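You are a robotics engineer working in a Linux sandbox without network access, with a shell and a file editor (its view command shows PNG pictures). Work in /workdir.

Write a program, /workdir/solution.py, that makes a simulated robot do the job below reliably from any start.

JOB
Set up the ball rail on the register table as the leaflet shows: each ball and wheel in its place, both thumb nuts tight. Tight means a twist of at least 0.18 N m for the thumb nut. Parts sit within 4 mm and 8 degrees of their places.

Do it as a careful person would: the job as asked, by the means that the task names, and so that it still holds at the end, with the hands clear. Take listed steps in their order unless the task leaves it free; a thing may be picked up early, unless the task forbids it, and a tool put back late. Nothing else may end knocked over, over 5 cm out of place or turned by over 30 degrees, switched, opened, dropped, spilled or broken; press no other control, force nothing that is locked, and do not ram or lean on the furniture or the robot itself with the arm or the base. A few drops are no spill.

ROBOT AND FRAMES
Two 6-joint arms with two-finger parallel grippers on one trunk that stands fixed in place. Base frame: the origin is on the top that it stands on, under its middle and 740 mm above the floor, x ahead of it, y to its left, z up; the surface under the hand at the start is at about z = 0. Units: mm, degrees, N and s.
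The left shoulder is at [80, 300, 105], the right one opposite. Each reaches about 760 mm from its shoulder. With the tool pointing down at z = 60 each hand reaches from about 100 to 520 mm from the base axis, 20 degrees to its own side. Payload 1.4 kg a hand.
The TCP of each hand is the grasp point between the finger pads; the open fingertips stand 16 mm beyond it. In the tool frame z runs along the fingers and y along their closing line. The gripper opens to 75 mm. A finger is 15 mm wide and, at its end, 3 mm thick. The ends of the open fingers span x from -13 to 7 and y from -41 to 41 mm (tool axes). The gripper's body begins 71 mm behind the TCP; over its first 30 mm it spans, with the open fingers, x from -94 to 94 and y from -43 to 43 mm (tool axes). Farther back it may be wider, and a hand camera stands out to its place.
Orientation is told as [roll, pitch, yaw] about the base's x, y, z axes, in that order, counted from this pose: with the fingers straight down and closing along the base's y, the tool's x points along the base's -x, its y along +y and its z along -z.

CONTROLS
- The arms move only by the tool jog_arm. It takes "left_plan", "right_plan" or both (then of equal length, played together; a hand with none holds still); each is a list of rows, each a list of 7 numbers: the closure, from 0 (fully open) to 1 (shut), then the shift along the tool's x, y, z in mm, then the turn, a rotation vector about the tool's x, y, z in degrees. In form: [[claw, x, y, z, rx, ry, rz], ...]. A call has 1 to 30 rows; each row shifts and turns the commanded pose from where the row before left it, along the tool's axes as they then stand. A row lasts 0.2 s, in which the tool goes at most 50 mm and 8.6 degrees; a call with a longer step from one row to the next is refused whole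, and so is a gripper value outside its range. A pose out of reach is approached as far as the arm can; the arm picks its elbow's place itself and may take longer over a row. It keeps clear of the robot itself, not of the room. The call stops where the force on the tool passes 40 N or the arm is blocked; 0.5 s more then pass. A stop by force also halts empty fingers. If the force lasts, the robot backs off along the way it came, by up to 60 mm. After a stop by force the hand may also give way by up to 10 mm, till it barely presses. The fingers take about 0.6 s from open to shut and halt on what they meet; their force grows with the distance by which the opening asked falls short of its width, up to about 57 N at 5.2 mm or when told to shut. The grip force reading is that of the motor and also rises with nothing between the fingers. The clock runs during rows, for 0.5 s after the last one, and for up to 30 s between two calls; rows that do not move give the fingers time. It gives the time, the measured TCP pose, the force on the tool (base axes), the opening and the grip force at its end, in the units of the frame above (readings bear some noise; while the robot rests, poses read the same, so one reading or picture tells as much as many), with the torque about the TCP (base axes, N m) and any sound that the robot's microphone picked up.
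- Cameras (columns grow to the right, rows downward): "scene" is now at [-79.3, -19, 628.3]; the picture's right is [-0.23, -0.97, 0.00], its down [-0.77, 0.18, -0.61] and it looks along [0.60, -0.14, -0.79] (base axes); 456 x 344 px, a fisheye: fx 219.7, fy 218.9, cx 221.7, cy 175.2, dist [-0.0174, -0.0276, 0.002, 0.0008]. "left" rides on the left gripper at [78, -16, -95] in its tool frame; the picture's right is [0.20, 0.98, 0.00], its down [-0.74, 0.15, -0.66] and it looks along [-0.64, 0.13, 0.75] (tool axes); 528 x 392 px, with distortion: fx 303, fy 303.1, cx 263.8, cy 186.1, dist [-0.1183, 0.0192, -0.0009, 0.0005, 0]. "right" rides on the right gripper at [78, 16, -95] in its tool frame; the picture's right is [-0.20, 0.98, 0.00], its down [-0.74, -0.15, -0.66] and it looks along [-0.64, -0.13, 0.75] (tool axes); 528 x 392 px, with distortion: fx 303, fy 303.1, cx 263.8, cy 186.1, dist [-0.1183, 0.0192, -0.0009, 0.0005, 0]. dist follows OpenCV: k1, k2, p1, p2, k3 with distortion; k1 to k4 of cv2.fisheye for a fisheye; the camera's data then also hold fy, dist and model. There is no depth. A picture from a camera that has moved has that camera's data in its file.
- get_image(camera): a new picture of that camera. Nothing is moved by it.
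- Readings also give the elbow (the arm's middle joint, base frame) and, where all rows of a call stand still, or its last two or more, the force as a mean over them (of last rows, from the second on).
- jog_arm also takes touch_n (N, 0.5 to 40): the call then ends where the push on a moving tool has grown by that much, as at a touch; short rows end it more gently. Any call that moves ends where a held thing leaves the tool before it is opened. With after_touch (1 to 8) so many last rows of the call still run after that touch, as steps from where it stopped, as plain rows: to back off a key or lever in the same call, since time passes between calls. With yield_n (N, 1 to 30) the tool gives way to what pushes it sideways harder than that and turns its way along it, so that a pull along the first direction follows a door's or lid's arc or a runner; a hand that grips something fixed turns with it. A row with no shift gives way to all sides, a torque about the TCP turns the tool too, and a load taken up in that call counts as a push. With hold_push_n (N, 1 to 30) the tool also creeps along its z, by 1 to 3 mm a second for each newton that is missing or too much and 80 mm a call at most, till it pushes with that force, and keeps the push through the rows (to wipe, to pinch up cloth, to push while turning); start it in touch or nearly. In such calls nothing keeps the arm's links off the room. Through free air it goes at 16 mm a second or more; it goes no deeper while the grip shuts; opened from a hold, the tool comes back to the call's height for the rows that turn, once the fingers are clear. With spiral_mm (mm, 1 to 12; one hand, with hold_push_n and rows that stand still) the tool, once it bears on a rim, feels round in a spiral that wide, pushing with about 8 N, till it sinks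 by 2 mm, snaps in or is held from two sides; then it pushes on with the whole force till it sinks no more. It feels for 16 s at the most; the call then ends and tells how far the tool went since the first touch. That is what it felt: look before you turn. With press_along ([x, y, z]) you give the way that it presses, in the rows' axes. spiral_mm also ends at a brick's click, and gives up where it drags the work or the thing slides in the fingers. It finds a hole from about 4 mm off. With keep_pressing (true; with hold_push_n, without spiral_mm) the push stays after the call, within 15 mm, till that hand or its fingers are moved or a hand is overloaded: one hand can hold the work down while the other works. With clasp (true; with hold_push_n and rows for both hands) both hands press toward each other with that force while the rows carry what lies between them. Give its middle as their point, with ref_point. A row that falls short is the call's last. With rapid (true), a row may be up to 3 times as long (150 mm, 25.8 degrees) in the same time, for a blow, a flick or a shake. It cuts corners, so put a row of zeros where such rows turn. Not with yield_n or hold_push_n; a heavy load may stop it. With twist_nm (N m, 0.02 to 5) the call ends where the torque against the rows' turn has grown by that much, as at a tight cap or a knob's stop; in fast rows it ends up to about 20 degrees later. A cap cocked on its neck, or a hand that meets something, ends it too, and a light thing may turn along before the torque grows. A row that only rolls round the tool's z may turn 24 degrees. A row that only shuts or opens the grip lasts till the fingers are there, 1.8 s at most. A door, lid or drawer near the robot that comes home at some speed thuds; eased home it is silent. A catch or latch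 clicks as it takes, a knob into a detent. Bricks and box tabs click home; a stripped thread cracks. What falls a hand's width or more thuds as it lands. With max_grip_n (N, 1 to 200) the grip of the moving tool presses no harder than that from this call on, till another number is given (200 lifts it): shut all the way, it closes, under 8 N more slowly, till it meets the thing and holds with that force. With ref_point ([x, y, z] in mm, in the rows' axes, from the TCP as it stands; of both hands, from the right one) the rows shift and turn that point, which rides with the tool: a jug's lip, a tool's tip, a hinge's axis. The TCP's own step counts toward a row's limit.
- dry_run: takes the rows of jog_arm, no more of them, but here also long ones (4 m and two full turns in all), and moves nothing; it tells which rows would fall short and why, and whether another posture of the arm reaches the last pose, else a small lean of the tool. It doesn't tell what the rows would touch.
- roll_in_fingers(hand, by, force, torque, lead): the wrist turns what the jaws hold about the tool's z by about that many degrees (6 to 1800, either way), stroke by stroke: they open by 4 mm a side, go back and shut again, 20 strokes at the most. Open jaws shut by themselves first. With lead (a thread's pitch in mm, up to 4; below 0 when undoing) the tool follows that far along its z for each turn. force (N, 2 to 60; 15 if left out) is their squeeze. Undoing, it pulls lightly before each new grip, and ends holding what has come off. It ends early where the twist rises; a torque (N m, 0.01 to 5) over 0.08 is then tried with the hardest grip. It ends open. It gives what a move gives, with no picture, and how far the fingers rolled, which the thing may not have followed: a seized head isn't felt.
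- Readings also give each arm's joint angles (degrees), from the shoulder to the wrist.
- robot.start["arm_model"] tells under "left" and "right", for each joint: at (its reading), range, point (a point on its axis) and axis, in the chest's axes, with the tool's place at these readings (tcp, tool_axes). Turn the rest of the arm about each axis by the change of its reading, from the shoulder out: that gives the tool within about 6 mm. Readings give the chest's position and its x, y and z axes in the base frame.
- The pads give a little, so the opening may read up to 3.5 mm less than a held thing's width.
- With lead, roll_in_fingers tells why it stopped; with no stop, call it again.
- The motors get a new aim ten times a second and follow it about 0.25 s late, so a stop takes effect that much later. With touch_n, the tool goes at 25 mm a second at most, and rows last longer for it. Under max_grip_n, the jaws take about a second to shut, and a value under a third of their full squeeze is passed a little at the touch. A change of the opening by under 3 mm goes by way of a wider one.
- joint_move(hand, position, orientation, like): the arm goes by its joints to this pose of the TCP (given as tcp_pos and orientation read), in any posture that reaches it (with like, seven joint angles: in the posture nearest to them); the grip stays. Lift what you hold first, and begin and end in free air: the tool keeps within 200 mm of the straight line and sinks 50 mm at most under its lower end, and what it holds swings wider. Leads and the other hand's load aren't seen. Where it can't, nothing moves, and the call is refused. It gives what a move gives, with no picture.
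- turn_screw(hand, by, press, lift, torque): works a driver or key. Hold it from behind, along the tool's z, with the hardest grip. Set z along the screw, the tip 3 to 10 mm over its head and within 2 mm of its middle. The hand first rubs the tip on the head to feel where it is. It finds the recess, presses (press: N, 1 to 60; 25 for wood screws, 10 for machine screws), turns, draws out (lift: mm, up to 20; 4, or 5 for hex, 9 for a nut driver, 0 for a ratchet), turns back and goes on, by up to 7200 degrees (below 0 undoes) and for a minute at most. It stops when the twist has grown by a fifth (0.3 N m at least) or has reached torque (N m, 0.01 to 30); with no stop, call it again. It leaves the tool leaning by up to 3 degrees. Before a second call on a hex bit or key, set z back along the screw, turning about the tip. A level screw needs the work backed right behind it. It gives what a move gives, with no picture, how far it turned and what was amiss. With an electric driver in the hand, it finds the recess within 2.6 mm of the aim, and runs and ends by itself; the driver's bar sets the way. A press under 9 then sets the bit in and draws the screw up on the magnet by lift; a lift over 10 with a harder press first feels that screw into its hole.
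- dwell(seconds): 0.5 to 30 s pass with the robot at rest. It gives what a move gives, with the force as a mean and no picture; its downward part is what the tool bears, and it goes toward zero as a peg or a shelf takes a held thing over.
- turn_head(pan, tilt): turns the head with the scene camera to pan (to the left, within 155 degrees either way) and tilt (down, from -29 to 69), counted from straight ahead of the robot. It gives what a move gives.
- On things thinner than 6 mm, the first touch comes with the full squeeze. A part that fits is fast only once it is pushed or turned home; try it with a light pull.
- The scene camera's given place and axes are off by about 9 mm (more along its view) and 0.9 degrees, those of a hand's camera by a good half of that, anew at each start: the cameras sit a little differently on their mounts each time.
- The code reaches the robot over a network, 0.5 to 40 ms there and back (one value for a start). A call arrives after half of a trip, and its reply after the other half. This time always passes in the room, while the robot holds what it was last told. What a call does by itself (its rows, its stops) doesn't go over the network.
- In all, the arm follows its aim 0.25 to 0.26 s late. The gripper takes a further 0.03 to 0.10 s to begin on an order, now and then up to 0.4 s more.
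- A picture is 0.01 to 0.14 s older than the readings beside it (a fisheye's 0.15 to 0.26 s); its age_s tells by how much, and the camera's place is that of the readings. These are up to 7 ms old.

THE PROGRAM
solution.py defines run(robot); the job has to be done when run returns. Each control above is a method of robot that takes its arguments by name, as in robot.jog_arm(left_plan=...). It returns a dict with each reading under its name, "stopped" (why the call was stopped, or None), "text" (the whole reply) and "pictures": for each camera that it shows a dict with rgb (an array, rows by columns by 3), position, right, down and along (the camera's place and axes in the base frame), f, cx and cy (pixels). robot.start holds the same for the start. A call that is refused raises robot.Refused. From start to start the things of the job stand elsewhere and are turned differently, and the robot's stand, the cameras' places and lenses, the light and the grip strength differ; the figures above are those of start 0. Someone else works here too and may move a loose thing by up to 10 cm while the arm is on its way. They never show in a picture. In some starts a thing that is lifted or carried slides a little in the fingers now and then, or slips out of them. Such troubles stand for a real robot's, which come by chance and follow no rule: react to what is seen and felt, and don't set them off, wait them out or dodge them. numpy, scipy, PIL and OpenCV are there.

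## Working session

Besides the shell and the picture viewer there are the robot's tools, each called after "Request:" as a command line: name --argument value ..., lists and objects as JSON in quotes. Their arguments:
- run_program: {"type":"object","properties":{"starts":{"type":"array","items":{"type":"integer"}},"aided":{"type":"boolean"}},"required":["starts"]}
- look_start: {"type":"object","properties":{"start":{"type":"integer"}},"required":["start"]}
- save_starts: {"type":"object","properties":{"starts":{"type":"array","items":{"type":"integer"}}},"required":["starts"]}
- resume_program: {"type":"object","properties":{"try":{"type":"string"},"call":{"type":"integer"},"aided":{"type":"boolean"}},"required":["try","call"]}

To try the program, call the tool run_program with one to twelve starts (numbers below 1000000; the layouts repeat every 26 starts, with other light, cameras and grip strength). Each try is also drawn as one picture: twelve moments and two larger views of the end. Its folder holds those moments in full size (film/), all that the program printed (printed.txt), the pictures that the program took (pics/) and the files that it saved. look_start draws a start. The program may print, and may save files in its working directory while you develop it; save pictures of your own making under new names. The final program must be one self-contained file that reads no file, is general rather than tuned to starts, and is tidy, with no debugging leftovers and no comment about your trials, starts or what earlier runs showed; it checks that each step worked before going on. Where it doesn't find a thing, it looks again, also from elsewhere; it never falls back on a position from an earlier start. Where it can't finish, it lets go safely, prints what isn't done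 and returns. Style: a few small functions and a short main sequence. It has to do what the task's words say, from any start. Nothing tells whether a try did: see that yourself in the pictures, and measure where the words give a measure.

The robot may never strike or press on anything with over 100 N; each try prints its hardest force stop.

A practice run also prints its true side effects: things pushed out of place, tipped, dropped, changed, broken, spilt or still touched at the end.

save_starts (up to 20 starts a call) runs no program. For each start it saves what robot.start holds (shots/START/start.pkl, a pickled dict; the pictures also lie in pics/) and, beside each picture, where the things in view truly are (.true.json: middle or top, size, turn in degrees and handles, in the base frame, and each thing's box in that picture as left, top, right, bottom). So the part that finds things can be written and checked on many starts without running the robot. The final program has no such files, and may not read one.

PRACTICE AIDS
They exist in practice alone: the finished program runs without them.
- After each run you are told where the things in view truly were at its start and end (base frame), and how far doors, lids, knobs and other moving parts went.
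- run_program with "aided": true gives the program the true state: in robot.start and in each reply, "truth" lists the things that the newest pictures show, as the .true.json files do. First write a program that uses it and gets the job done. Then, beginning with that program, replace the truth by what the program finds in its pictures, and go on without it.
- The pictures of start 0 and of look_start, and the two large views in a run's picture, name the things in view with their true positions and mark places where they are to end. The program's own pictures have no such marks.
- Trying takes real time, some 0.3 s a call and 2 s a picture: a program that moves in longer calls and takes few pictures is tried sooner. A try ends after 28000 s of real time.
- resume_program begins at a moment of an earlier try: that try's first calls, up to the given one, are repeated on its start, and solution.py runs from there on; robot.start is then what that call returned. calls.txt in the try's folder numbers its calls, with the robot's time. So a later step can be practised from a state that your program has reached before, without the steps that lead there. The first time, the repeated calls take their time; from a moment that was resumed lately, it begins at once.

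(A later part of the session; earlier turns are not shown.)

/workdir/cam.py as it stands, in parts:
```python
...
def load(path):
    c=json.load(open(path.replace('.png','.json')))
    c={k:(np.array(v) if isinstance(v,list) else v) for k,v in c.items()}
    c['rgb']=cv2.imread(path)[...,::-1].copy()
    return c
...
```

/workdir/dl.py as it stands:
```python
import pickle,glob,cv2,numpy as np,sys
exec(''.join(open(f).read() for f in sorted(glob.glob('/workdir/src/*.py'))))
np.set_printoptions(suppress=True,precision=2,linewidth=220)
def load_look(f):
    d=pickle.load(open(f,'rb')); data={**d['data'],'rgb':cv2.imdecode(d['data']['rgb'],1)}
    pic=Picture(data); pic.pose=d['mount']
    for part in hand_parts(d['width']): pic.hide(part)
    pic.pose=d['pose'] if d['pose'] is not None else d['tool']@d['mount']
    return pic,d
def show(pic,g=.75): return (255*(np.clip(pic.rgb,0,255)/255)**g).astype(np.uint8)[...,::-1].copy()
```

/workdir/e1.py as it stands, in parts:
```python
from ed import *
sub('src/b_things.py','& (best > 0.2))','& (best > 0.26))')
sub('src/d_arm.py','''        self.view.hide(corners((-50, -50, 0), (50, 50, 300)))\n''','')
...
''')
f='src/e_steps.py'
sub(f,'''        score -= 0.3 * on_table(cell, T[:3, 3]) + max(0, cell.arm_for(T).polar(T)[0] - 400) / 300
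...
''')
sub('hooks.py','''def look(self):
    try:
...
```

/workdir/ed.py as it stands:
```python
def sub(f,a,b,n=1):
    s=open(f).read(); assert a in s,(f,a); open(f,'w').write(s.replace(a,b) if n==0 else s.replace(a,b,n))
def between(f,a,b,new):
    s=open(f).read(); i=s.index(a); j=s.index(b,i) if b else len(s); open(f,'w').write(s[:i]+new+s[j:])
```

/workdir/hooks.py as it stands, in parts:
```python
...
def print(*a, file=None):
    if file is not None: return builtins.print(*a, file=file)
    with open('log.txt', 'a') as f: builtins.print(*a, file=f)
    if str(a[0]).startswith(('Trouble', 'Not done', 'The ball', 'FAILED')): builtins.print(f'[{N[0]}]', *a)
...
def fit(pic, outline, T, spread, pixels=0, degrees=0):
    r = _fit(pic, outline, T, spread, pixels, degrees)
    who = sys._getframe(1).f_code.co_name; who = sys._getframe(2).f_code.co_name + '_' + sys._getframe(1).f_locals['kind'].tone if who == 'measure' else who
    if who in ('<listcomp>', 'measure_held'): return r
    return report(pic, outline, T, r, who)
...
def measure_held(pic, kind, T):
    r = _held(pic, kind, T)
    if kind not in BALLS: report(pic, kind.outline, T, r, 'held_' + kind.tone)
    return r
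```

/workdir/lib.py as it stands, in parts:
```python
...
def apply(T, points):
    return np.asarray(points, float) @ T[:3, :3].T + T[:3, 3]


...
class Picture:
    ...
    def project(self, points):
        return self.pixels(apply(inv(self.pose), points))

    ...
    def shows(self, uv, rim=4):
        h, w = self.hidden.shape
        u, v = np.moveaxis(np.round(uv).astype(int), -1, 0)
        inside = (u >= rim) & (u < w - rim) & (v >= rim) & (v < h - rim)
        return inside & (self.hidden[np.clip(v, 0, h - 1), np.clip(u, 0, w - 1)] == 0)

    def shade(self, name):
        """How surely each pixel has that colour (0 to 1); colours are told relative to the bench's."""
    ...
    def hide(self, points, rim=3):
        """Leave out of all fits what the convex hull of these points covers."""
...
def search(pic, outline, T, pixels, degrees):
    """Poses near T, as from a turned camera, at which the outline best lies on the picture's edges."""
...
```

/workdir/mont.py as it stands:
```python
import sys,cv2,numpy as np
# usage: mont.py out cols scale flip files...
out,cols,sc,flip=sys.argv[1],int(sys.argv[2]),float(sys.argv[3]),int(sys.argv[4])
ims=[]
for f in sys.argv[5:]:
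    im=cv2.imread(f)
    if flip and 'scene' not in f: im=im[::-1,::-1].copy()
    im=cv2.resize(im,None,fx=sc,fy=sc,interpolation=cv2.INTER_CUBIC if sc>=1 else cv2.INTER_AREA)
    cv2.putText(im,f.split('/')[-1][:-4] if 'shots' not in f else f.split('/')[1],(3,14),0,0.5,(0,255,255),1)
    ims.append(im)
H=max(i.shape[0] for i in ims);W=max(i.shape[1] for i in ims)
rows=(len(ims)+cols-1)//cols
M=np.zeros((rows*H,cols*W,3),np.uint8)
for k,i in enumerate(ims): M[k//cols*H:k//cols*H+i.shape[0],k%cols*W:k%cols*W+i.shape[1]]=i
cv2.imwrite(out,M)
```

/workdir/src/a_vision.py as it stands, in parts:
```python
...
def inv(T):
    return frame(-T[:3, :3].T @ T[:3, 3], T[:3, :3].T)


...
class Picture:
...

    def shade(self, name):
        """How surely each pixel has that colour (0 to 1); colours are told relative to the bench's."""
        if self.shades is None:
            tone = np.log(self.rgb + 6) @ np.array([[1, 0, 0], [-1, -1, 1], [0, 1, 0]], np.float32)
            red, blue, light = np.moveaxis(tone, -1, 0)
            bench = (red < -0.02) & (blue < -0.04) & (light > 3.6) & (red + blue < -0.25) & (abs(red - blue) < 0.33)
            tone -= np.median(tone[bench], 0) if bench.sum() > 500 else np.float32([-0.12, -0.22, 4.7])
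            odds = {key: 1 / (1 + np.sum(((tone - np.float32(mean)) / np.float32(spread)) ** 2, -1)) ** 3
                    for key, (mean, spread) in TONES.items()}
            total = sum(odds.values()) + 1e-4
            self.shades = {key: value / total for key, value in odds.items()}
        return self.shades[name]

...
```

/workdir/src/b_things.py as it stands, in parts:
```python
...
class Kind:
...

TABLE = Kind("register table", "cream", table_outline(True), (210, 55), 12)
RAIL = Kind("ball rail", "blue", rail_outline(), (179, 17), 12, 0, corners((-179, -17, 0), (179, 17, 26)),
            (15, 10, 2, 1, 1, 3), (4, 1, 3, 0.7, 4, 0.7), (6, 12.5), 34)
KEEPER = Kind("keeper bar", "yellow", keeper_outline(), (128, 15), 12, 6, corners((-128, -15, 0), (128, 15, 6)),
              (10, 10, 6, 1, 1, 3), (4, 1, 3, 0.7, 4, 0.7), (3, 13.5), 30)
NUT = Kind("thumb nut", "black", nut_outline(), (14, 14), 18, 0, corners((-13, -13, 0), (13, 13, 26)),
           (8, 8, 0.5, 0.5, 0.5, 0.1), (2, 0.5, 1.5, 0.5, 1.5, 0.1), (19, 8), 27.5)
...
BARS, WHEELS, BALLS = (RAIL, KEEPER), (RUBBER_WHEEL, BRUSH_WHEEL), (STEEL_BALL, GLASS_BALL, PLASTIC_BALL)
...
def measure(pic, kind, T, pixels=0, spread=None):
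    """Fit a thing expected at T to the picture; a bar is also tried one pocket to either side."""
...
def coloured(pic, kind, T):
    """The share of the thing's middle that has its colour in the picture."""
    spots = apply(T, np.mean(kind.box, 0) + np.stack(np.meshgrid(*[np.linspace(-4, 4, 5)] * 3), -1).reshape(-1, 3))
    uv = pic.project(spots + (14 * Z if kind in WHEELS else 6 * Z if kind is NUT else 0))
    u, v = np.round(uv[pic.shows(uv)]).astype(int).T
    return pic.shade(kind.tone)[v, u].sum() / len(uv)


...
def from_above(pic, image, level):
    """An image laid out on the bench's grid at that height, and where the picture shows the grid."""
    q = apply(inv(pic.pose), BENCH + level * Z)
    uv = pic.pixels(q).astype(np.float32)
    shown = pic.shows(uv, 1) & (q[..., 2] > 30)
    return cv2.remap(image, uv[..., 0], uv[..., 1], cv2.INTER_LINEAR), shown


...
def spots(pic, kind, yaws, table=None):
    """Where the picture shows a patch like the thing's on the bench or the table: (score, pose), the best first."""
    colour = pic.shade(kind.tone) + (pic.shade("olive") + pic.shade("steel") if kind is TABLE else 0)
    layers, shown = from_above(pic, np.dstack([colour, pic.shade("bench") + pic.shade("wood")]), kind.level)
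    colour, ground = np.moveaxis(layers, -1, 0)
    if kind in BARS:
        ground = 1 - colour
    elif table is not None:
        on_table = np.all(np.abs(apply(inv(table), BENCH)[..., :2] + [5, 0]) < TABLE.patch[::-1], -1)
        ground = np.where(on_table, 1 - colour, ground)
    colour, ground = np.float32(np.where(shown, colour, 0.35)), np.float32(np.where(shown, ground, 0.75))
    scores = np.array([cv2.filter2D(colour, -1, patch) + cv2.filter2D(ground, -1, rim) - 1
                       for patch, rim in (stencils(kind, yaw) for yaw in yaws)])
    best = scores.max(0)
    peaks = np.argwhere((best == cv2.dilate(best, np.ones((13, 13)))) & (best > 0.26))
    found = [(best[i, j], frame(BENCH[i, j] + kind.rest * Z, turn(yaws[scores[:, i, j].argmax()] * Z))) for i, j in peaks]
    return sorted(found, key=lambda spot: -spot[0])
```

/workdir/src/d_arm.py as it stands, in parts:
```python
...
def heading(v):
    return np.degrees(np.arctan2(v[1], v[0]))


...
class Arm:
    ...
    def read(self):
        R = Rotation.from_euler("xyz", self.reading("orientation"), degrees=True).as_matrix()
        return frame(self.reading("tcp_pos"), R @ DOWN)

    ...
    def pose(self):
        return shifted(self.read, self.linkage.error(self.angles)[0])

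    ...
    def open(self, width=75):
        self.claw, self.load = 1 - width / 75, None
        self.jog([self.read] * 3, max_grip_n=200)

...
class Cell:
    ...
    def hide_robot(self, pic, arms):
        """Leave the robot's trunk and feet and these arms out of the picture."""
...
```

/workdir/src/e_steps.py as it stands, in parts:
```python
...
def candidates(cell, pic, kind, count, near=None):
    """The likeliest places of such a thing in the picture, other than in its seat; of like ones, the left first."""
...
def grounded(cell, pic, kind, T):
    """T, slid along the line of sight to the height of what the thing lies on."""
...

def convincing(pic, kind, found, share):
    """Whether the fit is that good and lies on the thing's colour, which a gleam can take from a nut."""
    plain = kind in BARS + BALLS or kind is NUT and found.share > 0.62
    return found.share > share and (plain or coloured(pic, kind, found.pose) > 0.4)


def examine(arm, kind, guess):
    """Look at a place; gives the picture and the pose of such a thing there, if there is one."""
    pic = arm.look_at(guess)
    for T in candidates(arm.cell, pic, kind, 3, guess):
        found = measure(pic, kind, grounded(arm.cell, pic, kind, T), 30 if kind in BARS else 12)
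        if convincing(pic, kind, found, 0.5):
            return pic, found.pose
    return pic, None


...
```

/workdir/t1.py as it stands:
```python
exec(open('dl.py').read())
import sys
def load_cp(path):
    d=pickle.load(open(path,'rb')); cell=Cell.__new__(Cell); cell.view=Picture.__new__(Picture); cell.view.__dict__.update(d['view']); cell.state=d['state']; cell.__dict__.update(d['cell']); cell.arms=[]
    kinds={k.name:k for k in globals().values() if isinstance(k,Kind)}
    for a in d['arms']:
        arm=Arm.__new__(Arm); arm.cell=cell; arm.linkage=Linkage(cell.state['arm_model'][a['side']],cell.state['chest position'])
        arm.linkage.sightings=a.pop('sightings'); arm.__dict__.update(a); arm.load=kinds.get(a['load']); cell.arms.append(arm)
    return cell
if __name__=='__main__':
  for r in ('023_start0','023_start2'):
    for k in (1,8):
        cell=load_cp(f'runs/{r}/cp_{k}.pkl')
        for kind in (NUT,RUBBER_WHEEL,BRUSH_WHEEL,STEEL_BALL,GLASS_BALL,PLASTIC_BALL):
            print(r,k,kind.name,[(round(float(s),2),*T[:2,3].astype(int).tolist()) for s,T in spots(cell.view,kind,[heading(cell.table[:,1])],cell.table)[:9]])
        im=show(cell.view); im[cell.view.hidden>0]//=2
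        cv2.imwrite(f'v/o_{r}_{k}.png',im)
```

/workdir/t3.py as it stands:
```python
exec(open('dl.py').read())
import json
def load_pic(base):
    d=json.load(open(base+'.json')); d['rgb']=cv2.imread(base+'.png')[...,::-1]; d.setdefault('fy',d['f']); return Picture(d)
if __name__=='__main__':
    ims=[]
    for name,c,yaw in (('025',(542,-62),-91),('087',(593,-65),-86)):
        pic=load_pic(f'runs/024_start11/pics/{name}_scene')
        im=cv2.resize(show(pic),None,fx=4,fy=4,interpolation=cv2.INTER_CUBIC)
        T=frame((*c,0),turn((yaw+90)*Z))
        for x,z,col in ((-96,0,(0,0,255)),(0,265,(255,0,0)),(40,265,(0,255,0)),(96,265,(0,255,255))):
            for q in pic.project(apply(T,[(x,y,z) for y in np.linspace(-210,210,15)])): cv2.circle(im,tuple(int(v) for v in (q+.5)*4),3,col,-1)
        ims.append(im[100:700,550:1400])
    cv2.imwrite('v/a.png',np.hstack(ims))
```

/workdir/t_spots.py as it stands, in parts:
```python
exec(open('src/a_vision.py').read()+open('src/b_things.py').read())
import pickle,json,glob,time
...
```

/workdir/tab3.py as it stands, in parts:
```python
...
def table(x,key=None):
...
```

```bash
cd /workdir && ls runs/027_start13/f292* runs/027_start13/f414* runs/027_start13/f670*; python3 mont.py v/a.png 2 1 0 runs/027_start13/f292*examine*.jpg runs/027_start13/f414*examine*.jpg $(ls runs/027_start13/f670*examine*.jpg | tail -1) runs/027_start13/pics/401_scene.png
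```

```text
runs/027_start13/f292_142_sight.jpg
runs/027_start13/f292_143_examine_black.jpg
runs/027_start13/f414_174_sight.jpg
runs/027_start13/f414_175_examine_black.jpg
runs/027_start13/f670_254_sight.jpg
runs/027_start13/f670_255_examine_black.jpg
runs/027_start13/f670_256_examine_black.jpg
runs/027_start13/f670_257_examine_black.jpg
```

View /workdir/v/a.png

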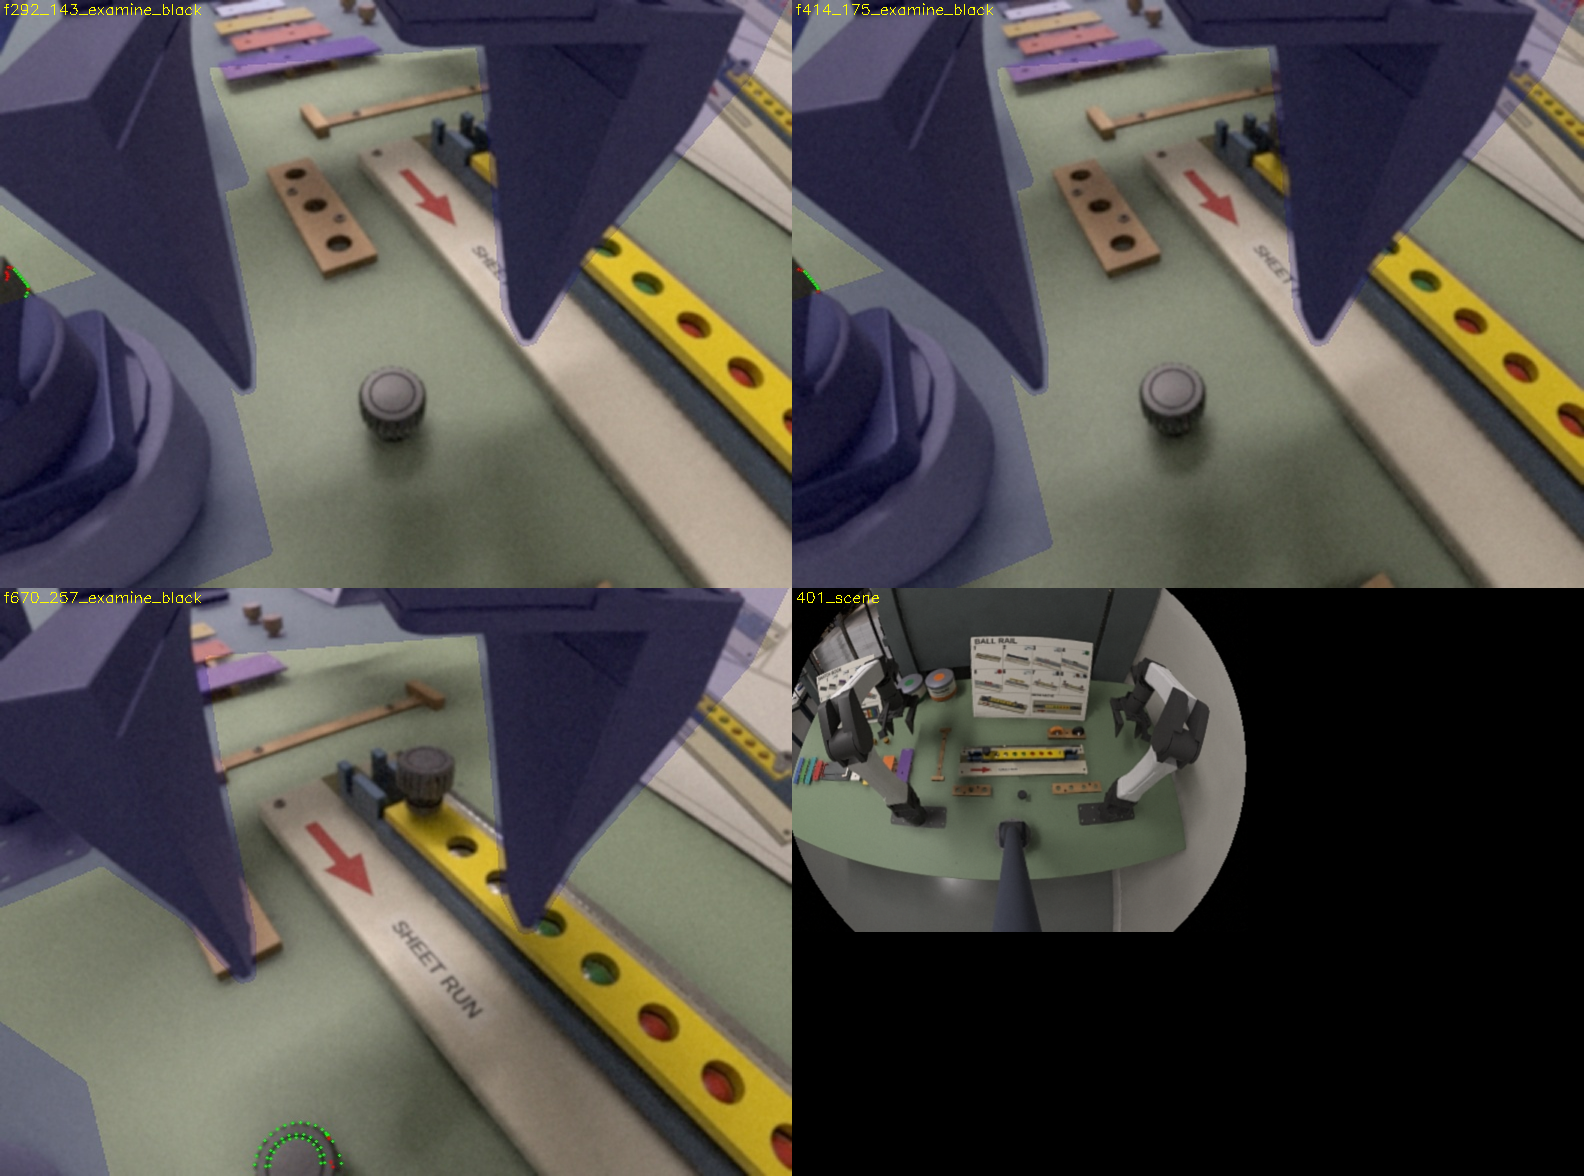

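```bash
cd /workdir && ls runs/027_start13 | grep -v "^f[0-9]\|^look\|^cp_"; nproc; cat > t12.py <<'E'
# data set: looks in which a loose thing (later picked there) is in view
exec(open('t1.py').read().split("if __name__")[0])
import re,os
KINDS={k.name:k for k in (RAIL,KEEPER,NUT,*WHEELS,*BALLS)}
def picks(r):
    f=r+'/log.txt' if os.path.exists(r+'/log.txt') else r+'/printed.txt'
    out=[]
    for l in open(f):
        m=re.search(r"\[(\d+)\] choose_grip \('(\w+)', '([\w ]+)', array\(\[(.*?)\]",l)
        if m: out.append((int(m[1]),m[3],np.array([float(x) for x in m[4].split(',')])))
    return out
def full_look(f,cell):
    pic,d=load_look(f)
    if d['load']:
        p=pic.pose; pic.pose=d['mount']; pic.hide(apply(d['in_hand'],KINDS[d['load']].box)); pic.pose=p
    cell.hide_robot(pic,[])
    return pic,d
E
cat > t13.py <<'E'
exec(open('t12.py').read())
from multiprocessing import Pool
def work(r):
    cell=load_cp(r+'/cp_1.pkl'); P=picks(r); res=[]
    for f in sorted(glob.glob(r+'/look*.pkl')):
        n=int(f[-7:-4]); d=pickle.load(open(f,'rb'))
        if d['who']!='look_at': continue
        pic,d=full_look(f,cell); cache={}
        nuts=[p for p in P if p[1]=='thumb nut']
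        for k,(m,name,p) in enumerate(P):
            kind=KINDS[name]
            if kind in BARS or m<n: continue
            if kind is NUT and p[0]<230 and n<[q[0] for q in P if q[0]<m][-1]+12: continue
            uv=pic.project(p+kind.box*.7)
            if not pic.shows(uv).all() or np.linalg.norm(p-pic.pose[:3,3])>330: continue
            if name not in cache: cache[name]=spots(pic,kind,[heading(cell.table[:,1])],cell.table)
            sc=[s for s,T in cache[name] if np.linalg.norm(T[:2,3]-p[:2])<16]
            res.append((r,n,name,p,float(max(sc,default=0)),np.linalg.norm(p-pic.pose[:3,3])))
    return res
if __name__=='__main__':
    R=[r for r in sorted(glob.glob('runs/02[3467]_*')) if os.path.exists(r+'/cp_8.pkl')]
    res=sum(Pool(4).map(work,R),[]); pickle.dump(res,open('det.pkl','wb'))
    for name in KINDS:
        v=np.array([x[4] for x in res if x[2]==name])
        if len(v): print(name,len(v),'missed',(v==0).sum(),np.percentile(v,[5,25,50,75]))
    for x in res:
        if x[4]==0: print(x)
E
time python3 t13.py
```

```text
calls.txt
film
film.png
moves.txt
pics
printed.txt
solution.py
2
thumb nut 310 missed 44 [0.   0.64 0.76 0.81]
rubber wheel 177 missed 5 [0.38 0.47 0.57 0.71]
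brush wheel 172 missed 4 [0.31 0.58 0.63 0.67]
steel ball 48 missed 1 [0.51 0.6  0.68 0.7 ]
glass ball 89 missed 1 [0.63 0.78 0.82 0.85]
plastic ball 256 missed 0 [0.69 0.76 0.84 0.88]
('runs/023_start0', 166, 'brush wheel', array([ 342.13, -159.35,   22.21]), 0.0, np.float64(306.78740588693125))
('runs/024_start3', 23, 'steel ball', array([ 135.3 , -187.06,   16.  ]), 0.0, np.float64(320.12065060371066))
('runs/024_start3', 370, 'thumb nut', array([113.96, -36.1 ,   0.25]), 0.0, np.float64(219.21177063881635))
('runs/024_start3', 422, 'thumb nut', array([113.96, -36.1 ,   0.25]), 0.0, np.float64(257.9920296885954))
('runs/024_start3', 434, 'thumb nut', array([113.96, -36.1 ,   0.25]), 0.0, np.float64(220.13783834329243))
('runs/024_start3', 436, 'thumb nut', array([113.96, -36.1 ,   0.25]), 0.0, np.float64(261.02148096106487))
('runs/024_start3', 460, 'thumb nut', array([113.96, -36.1 ,   0.25]), 0.0, np.float64(220.786748932681))
('runs/024_start3', 510, 'thumb nut', array([113.96, -36.1 ,   0.25]), 0.0, np.float64(258.7883204735386))
('runs/024_start3', 522, 'thumb nut', array([113.96, -36.1 ,   0.25]), 0.0, np.float64(218.03864443646728))
('runs/024_start3', 524, 'thumb nut', array([113.96, -36.1 ,   0.25]), 0.0, np.float64(257.4050628283122))
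('runs/026_start14', 118, 'rubber wheel', array([ 406.42, -251.26,   21.44]), 0.0, np.float64(308.81390479208045))
('runs/026_start14', 220, 'rubber wheel', array([ 406.42, -251.26,   21.44]), 0.0, np.float64(327.7357928492472))
('runs/026_start37', 48, 'thumb nut', array([327.75,  72.42,  12.  ]), 0.0, np.float64(306.58965621053113))
('runs/026_start37', 65, 'thumb nut', array([327.75,  72.42,  12.  ]), 0.0, np.float64(224.9442337092464))
('runs/026_start37', 85, 'thumb nut', array([327.75,  72.42,  12.  ]), 0.0, np.float64(288.1566247329692))
('runs/026_start37', 130, 'thumb nut', array([327.75,  72.42,  12.  ]), 0.0, np.float64(315.7013631662122))
('runs/026_start37', 188, 'thumb nut', array([327.75,  72.42,  12.  ]), 0.0, np.float64(238.57650622205512))
('runs/026_start37', 231, 'thumb nut', array([327.75,  72.42,  12.  ]), 0.0, np.float64(234.8768567375304))
('runs/026_start37', 256, 'thumb nut', array([327.75,  72.42,  12.  ]), 0.0, np.float64(228.77653096730705))
('runs/026_start37', 262, 'thumb nut', array([327.75,  72.42,  12.  ]), 0.0, np.float64(231.9254066796698))
('runs/026_start37', 287, 'thumb nut', array([327.75,  72.42,  12.  ]), 0.0, np.float64(229.39425286778626))
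('runs/026_start37', 381, 'thumb nut', array([327.75,  72.42,  12.  ]), 0.0, np.float64(234.85941506080724))
('runs/026_start37', 401, 'thumb nut', array([327.75,  72.42,  12.  ]), 0.0, np.float64(238.4666361468317))
('runs/026_start37', 404, 'thumb nut', array([327.75,  72.42,  12.  ]), 0.0, np.float64(290.8160902415489))
('runs/026_start37', 410, 'thumb nut', array([327.75,  72.42,  12.  ]), 0.0, np.float64(291.2247810154746))
('runs/026_start37', 418, 'thumb nut', array([327.75,  72.42,  12.  ]), 0.0, np.float64(290.7751029660976))
('runs/026_start37', 472, 'thumb nut', array([327.75,  72.42,  12.  ]), 0.0, np.float64(237.04851163306645))
('runs/026_start37', 492, 'thumb nut', array([327.75,  72.42,  12.  ]), 0.0, np.float64(239.6792821834037))
('runs/026_start37', 495, 'thumb nut', array([327.75,  72.42,  12.  ]), 0.0, np.float64(289.33017330630025))
('runs/026_start37', 501, 'thumb nut', array([327.75,  72.42,  12.  ]), 0.0, np.float64(290.4315895464835))
('runs/026_start37', 509, 'thumb nut', array([327.75,  72.42,  12.  ]), 0.0, np.float64(288.2480272874608))
('runs/026_start37', 565, 'thumb nut', array([327.75,  72.42,  12.  ]), 0.0, np.float64(234.9094310988082))
('runs/026_start37', 585, 'thumb nut', array([327.75,  72.42,  12.  ]), 0.0, np.float64(241.64233215164973))
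('runs/026_start37', 588, 'thumb nut', array([327.75,  72.42,  12.  ]), 0.0, np.float64(285.89398269733374))
('runs/026_start37', 594, 'thumb nut', array([327.75,  72.42,  12.  ]), 0.0, np.float64(289.2938075344997))
('runs/026_start37', 602, 'thumb nut', array([327.75,  72.42,  12.  ]), 0.0, np.float64(288.2565614675936))
('runs/027_start12', 183, 'rubber wheel', array([ 369.08, -243.33,   22.06]), 0.0, np.float64(320.1360789024501))
('runs/027_start13', 292, 'thumb nut', array([122.45, -25.3 ,   0.03]), 0.0, np.float64(208.47817130594856))
('runs/027_start13', 360, 'thumb nut', array([122.45, -25.3 ,   0.03]), 0.0, np.float64(205.76840935829463))
('runs/027_start13', 364, 'thumb nut', array([122.45, -25.3 ,   0.03]), 0.0, np.float64(205.77653817813015))
('runs/027_start13', 414, 'thumb nut', array([122.45, -25.3 ,   0.03]), 0.0, np.float64(211.09575153832043))
('runs/027_start13', 479, 'thumb nut', array([122.45, -25.3 ,   0.03]), 0.0, np.float64(204.98333845554188))
('runs/027_start13', 483, 'thumb nut', array([122.45, -25.3 ,   0.03]), 0.0, np.float64(205.94415082103689))
('runs/027_start13', 531, 'thumb nut', array([122.45, -25.3 ,   0.03]), 0.0, np.float64(211.74895997040048))
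('runs/027_start13', 596, 'thumb nut', array([122.45, -25.3 ,   0.03]), 0.0, np.float64(207.81752996824395))
('runs/027_start13', 600, 'thumb nut', array([122.45, -25.3 ,   0.03]), 0.0, np.float64(205.47324753452915))
('runs/027_start13', 650, 'thumb nut', array([122.45, -25.3 ,   0.03]), 0.0, np.float64(207.27313556356995))
('runs/027_start13', 652, 'rubber wheel', array([ 355.5 , -227.24,   21.82]), 0.0, np.float64(296.1244662853832))
('runs/027_start13', 666, 'thumb nut', array([122.45, -25.3 ,   0.03]), 0.0, np.float64(209.38508680939353))
('runs/027_start13', 668, 'thumb nut', array([122.45, -25.3 ,   0.03]), 0.0, np.float64(256.4721642125965))
('runs/027_start17', 114, 'brush wheel', array([ 381.8 , -201.7 ,   22.73]), 0.0, np.float64(286.7519223803499))
('runs/027_start63', 53, 'brush wheel', array([ 393.84, -157.68,   22.28]), 0.0, np.float64(250.3159572268715))
('runs/027_start63', 111, 'brush wheel', array([ 393.84, -157.68,   22.28]), 0.0, np.float64(249.25507167399635))
('runs/027_start63', 173, 'rubber wheel', array([ 394.17, -237.02,   22.08]), 0.0, np.float64(314.60905676449585))
('runs/027_start8', 164, 'glass ball', array([131.1 , 179.53,  16.  ]), 0.0, np.float64(275.34235988551444))
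real	1m7.964s
user	2m3.376s
sys	0m9.094s
```

```bash
cd /workdir && cat > t14.py <<'E'
exec(open('t12.py').read())
ims=[]
for r,n,p in (('024_start3',370,(114,-36,0)),('024_start3',422,(114,-36,0)),('027_start13',292,(122.4,-25.3,0)),('027_start13',668,(122.4,-25.3,0)),('027_start13',271,(347,100,0))):
    cell=load_cp(f'runs/{r}/cp_1.pkl'); pic,d=full_look(f'runs/{r}/look{n:03d}.pkl',cell)
    pts=np.array(p)+np.stack(np.meshgrid(np.linspace(-8,8,7),np.linspace(-8,8,7),[20]),-1).reshape(-1,3)
    u,v=np.round(pic.project(pts)).astype(int).T
    pic.shade('black'); print(r,n,{k:round(float(s[v,u].mean()),2) for k,s in pic.shades.items() if s[v,u].mean()>.02})
    tone=np.log(pic.rgb + 6) @ np.array([[1, 0, 0], [-1, -1, 1], [0, 1, 0]], np.float32)
    red, blue, light = np.moveaxis(tone, -1, 0)
    bench = (red < -0.02) & (blue < -0.04) & (light > 3.6) & (red + blue < -0.25) & (abs(red - blue) < 0.33)
    print(np.median(tone[v,u],0)-np.median(tone[bench],0))
for r,name,p in (('027_start13','401',(122.4,-25.3,0)),('027_start13','395',(122.4,-25.3,0))):
    cell=load_cp(f'runs/{r}/cp_7.pkl'); exec(open('t3.py').read().split("if __name__")[0].split('\n',1)[1])
    pic=load_pic(f'runs/{r}/pics/{name}_scene'); cell.hide_robot(pic,cell.arms)
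    print([(round(float(s),2),*T[:2,3].astype(int).tolist()) for s,T in spots(pic,NUT,[90],cell.table)[:12]])
    print([T[:2,3].astype(int).tolist() for T in candidates(cell,pic,NUT,5)])
E
python3 t14.py
```

```text
024_start3 370 {'blue': 0.03, 'steel': 0.67, 'black': 0.28}
[ 0.12  0.24 -0.11]
024_start3 422 {'blue': 0.04, 'steel': 0.58, 'black': 0.34}
[ 0.12  0.24 -0.14]
027_start13 292 {'cream': 0.04, 'blue': 0.02, 'steel': 0.72, 'black': 0.2}
[ 0.13  0.23 -0.01]
027_start13 668 {'blue': 0.03, 'steel': 0.54, 'black': 0.38}
[ 0.15  0.23 -0.3 ]
027_start13 271 {'black': 0.97}
[ 0.16  0.28 -0.95]
[(0.76, 128, -24), (0.57, 362, -226), (0.51, 264, -200), (0.5, 468, -404), (0.49, 542, -470), (0.48, 610, -562), (0.45, 260, 142), (0.45, 336, -598), (0.42, 122, -296), (0.4, 140, -310), (0.38, 526, -414), (0.38, 304, -550)]
[[128, -24], [362, -226], [468, -404], [122, -296], [140, -310]]
[(0.79, 128, -24), (0.6, 362, -226), (0.53, 264, -200), (0.51, 544, -470), (0.5, 470, -408), (0.45, 336, -598), (0.45, 610, -564), (0.43, 260, 144), (0.41, 138, -310), (0.38, 528, -418), (0.37, 304, -550), (0.35, 758, 318)]
[[128, -24], [362, -226], [470, -408], [138, -310], [264, -200]]
```

```bash
cd /workdir && python3 - <<'E'
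exec(open('ed.py').read())
sub('src/a_vision.py','''    def shade(self, name):
        """How surely each pixel has that colour (0 to 1); colours are told relative to the bench's."""''','''    def shade(self, names):
        """How surely each pixel has one of these colours (0 to 1); colours are told relative to the bench's."""''')
sub('src/a_vision.py','return self.shades[name]','return sum(self.shades[name] for name in names.split())')
sub('src/b_things.py','TABLE = Kind("register table", "cream",','TABLE = Kind("register table", "cream olive steel",')
sub('src/b_things.py','NUT = Kind("thumb nut", "black",','NUT = Kind("thumb nut", "black steel",')
sub('src/b_things.py','''    colour = pic.shade(kind.tone) + (pic.shade("olive") + pic.shade("steel") if kind is TABLE else 0)
    layers, shown = from_above(pic, np.dstack([colour, pic.shade("bench") + pic.shade("wood")]), kind.level)
''','''    layers, shown = from_above(pic, np.dstack([pic.shade(kind.tone), pic.shade("bench wood")]), kind.level)
''')
between('src/e_steps.py','def convincing','def examine','''def convincing(pic, kind, found, share):
    """Whether the fit is that good and lies on the thing's colour."""
    return found.share > share and (kind in BARS + BALLS or coloured(pic, kind, found.pose) > 0.4)


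''')
sub('hooks.py',"f_locals['kind'].tone if","f_locals['kind'].tone.split()[0] if")
sub('hooks.py',"'held_' + kind.tone","'held_' + kind.tone.split()[0]")
E
cat > t15.py <<'E'
exec(open('t12.py').read())
from multiprocessing import Pool
cv2.setNumThreads(1)
def work(r):
    cell=load_cp(r+'/cp_1.pkl'); P=picks(r); res=[]
    files=[f for f in sorted(glob.glob(r+'/look*.pkl')) if pickle.load(open(f,'rb'))['who']=='look_at']
    for f in files:
        n=int(f[-7:-4]); pic,d=full_look(f,cell)
        for kind in [KINDS[k] for k in sys.argv[1:]]:
            cell.filled=[]
            for T in candidates(cell,pic,kind,3):
                found=measure(pic,kind,grounded(cell,pic,kind,T),12)
                near=min(P,key=lambda p:np.linalg.norm(p[2][:2]-found.pose[:2,3]))
                dist=np.linalg.norm(near[2][:2]-found.pose[:2,3])
                res.append((r,n,kind.name,near[1] if dist<14 else None,found.share,0 if kind in BALLS else coloured(pic,kind,found.pose),apply(inv(cell.table),found.pose[:3,3])))
    return res
if __name__=='__main__':
    R=[r for r in sorted(glob.glob('runs/02[34]_*')+glob.glob('runs/027_*')) if os.path.exists(r+'/cp_8.pkl')]
    res=sum(Pool(2).map(work,R,1),[]); pickle.dump(res,open('acc.pkl','wb'))
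    for name in sys.argv[1:]:
        ok=lambda x:x[4]>.5 and (x[5]>.4 or 'ball' in name)
        T=[x for x in res if x[2]==name==x[3]]; F=[x for x in res if x[2]==name!=x[3]]
        print(name,'true',len(T),'accepted',sum(map(ok,T)),'false',len(F),'accepted',sum(map(ok,F)))
        for x in F:
            if ok(x): print('   ',x)
E
time OMP_NUM_THREADS=1 python3 t15.py "thumb nut"
```

```text
thumb nut true 486 accepted 434 false 1504 accepted 2
    ('runs/024_start5', 70, 'thumb nut', None, np.float64(0.5167510841439389), np.float32(0.4189222), array([-26.55, 196.11,  12.01]))
    ('runs/027_start17', 201, 'thumb nut', None, np.float64(0.5164211115387023), np.float32(0.517904), array([  2.66, 148.26,  12.08]))
real	1m22.318s
user	2m35.575s
sys	0m6.915s
```

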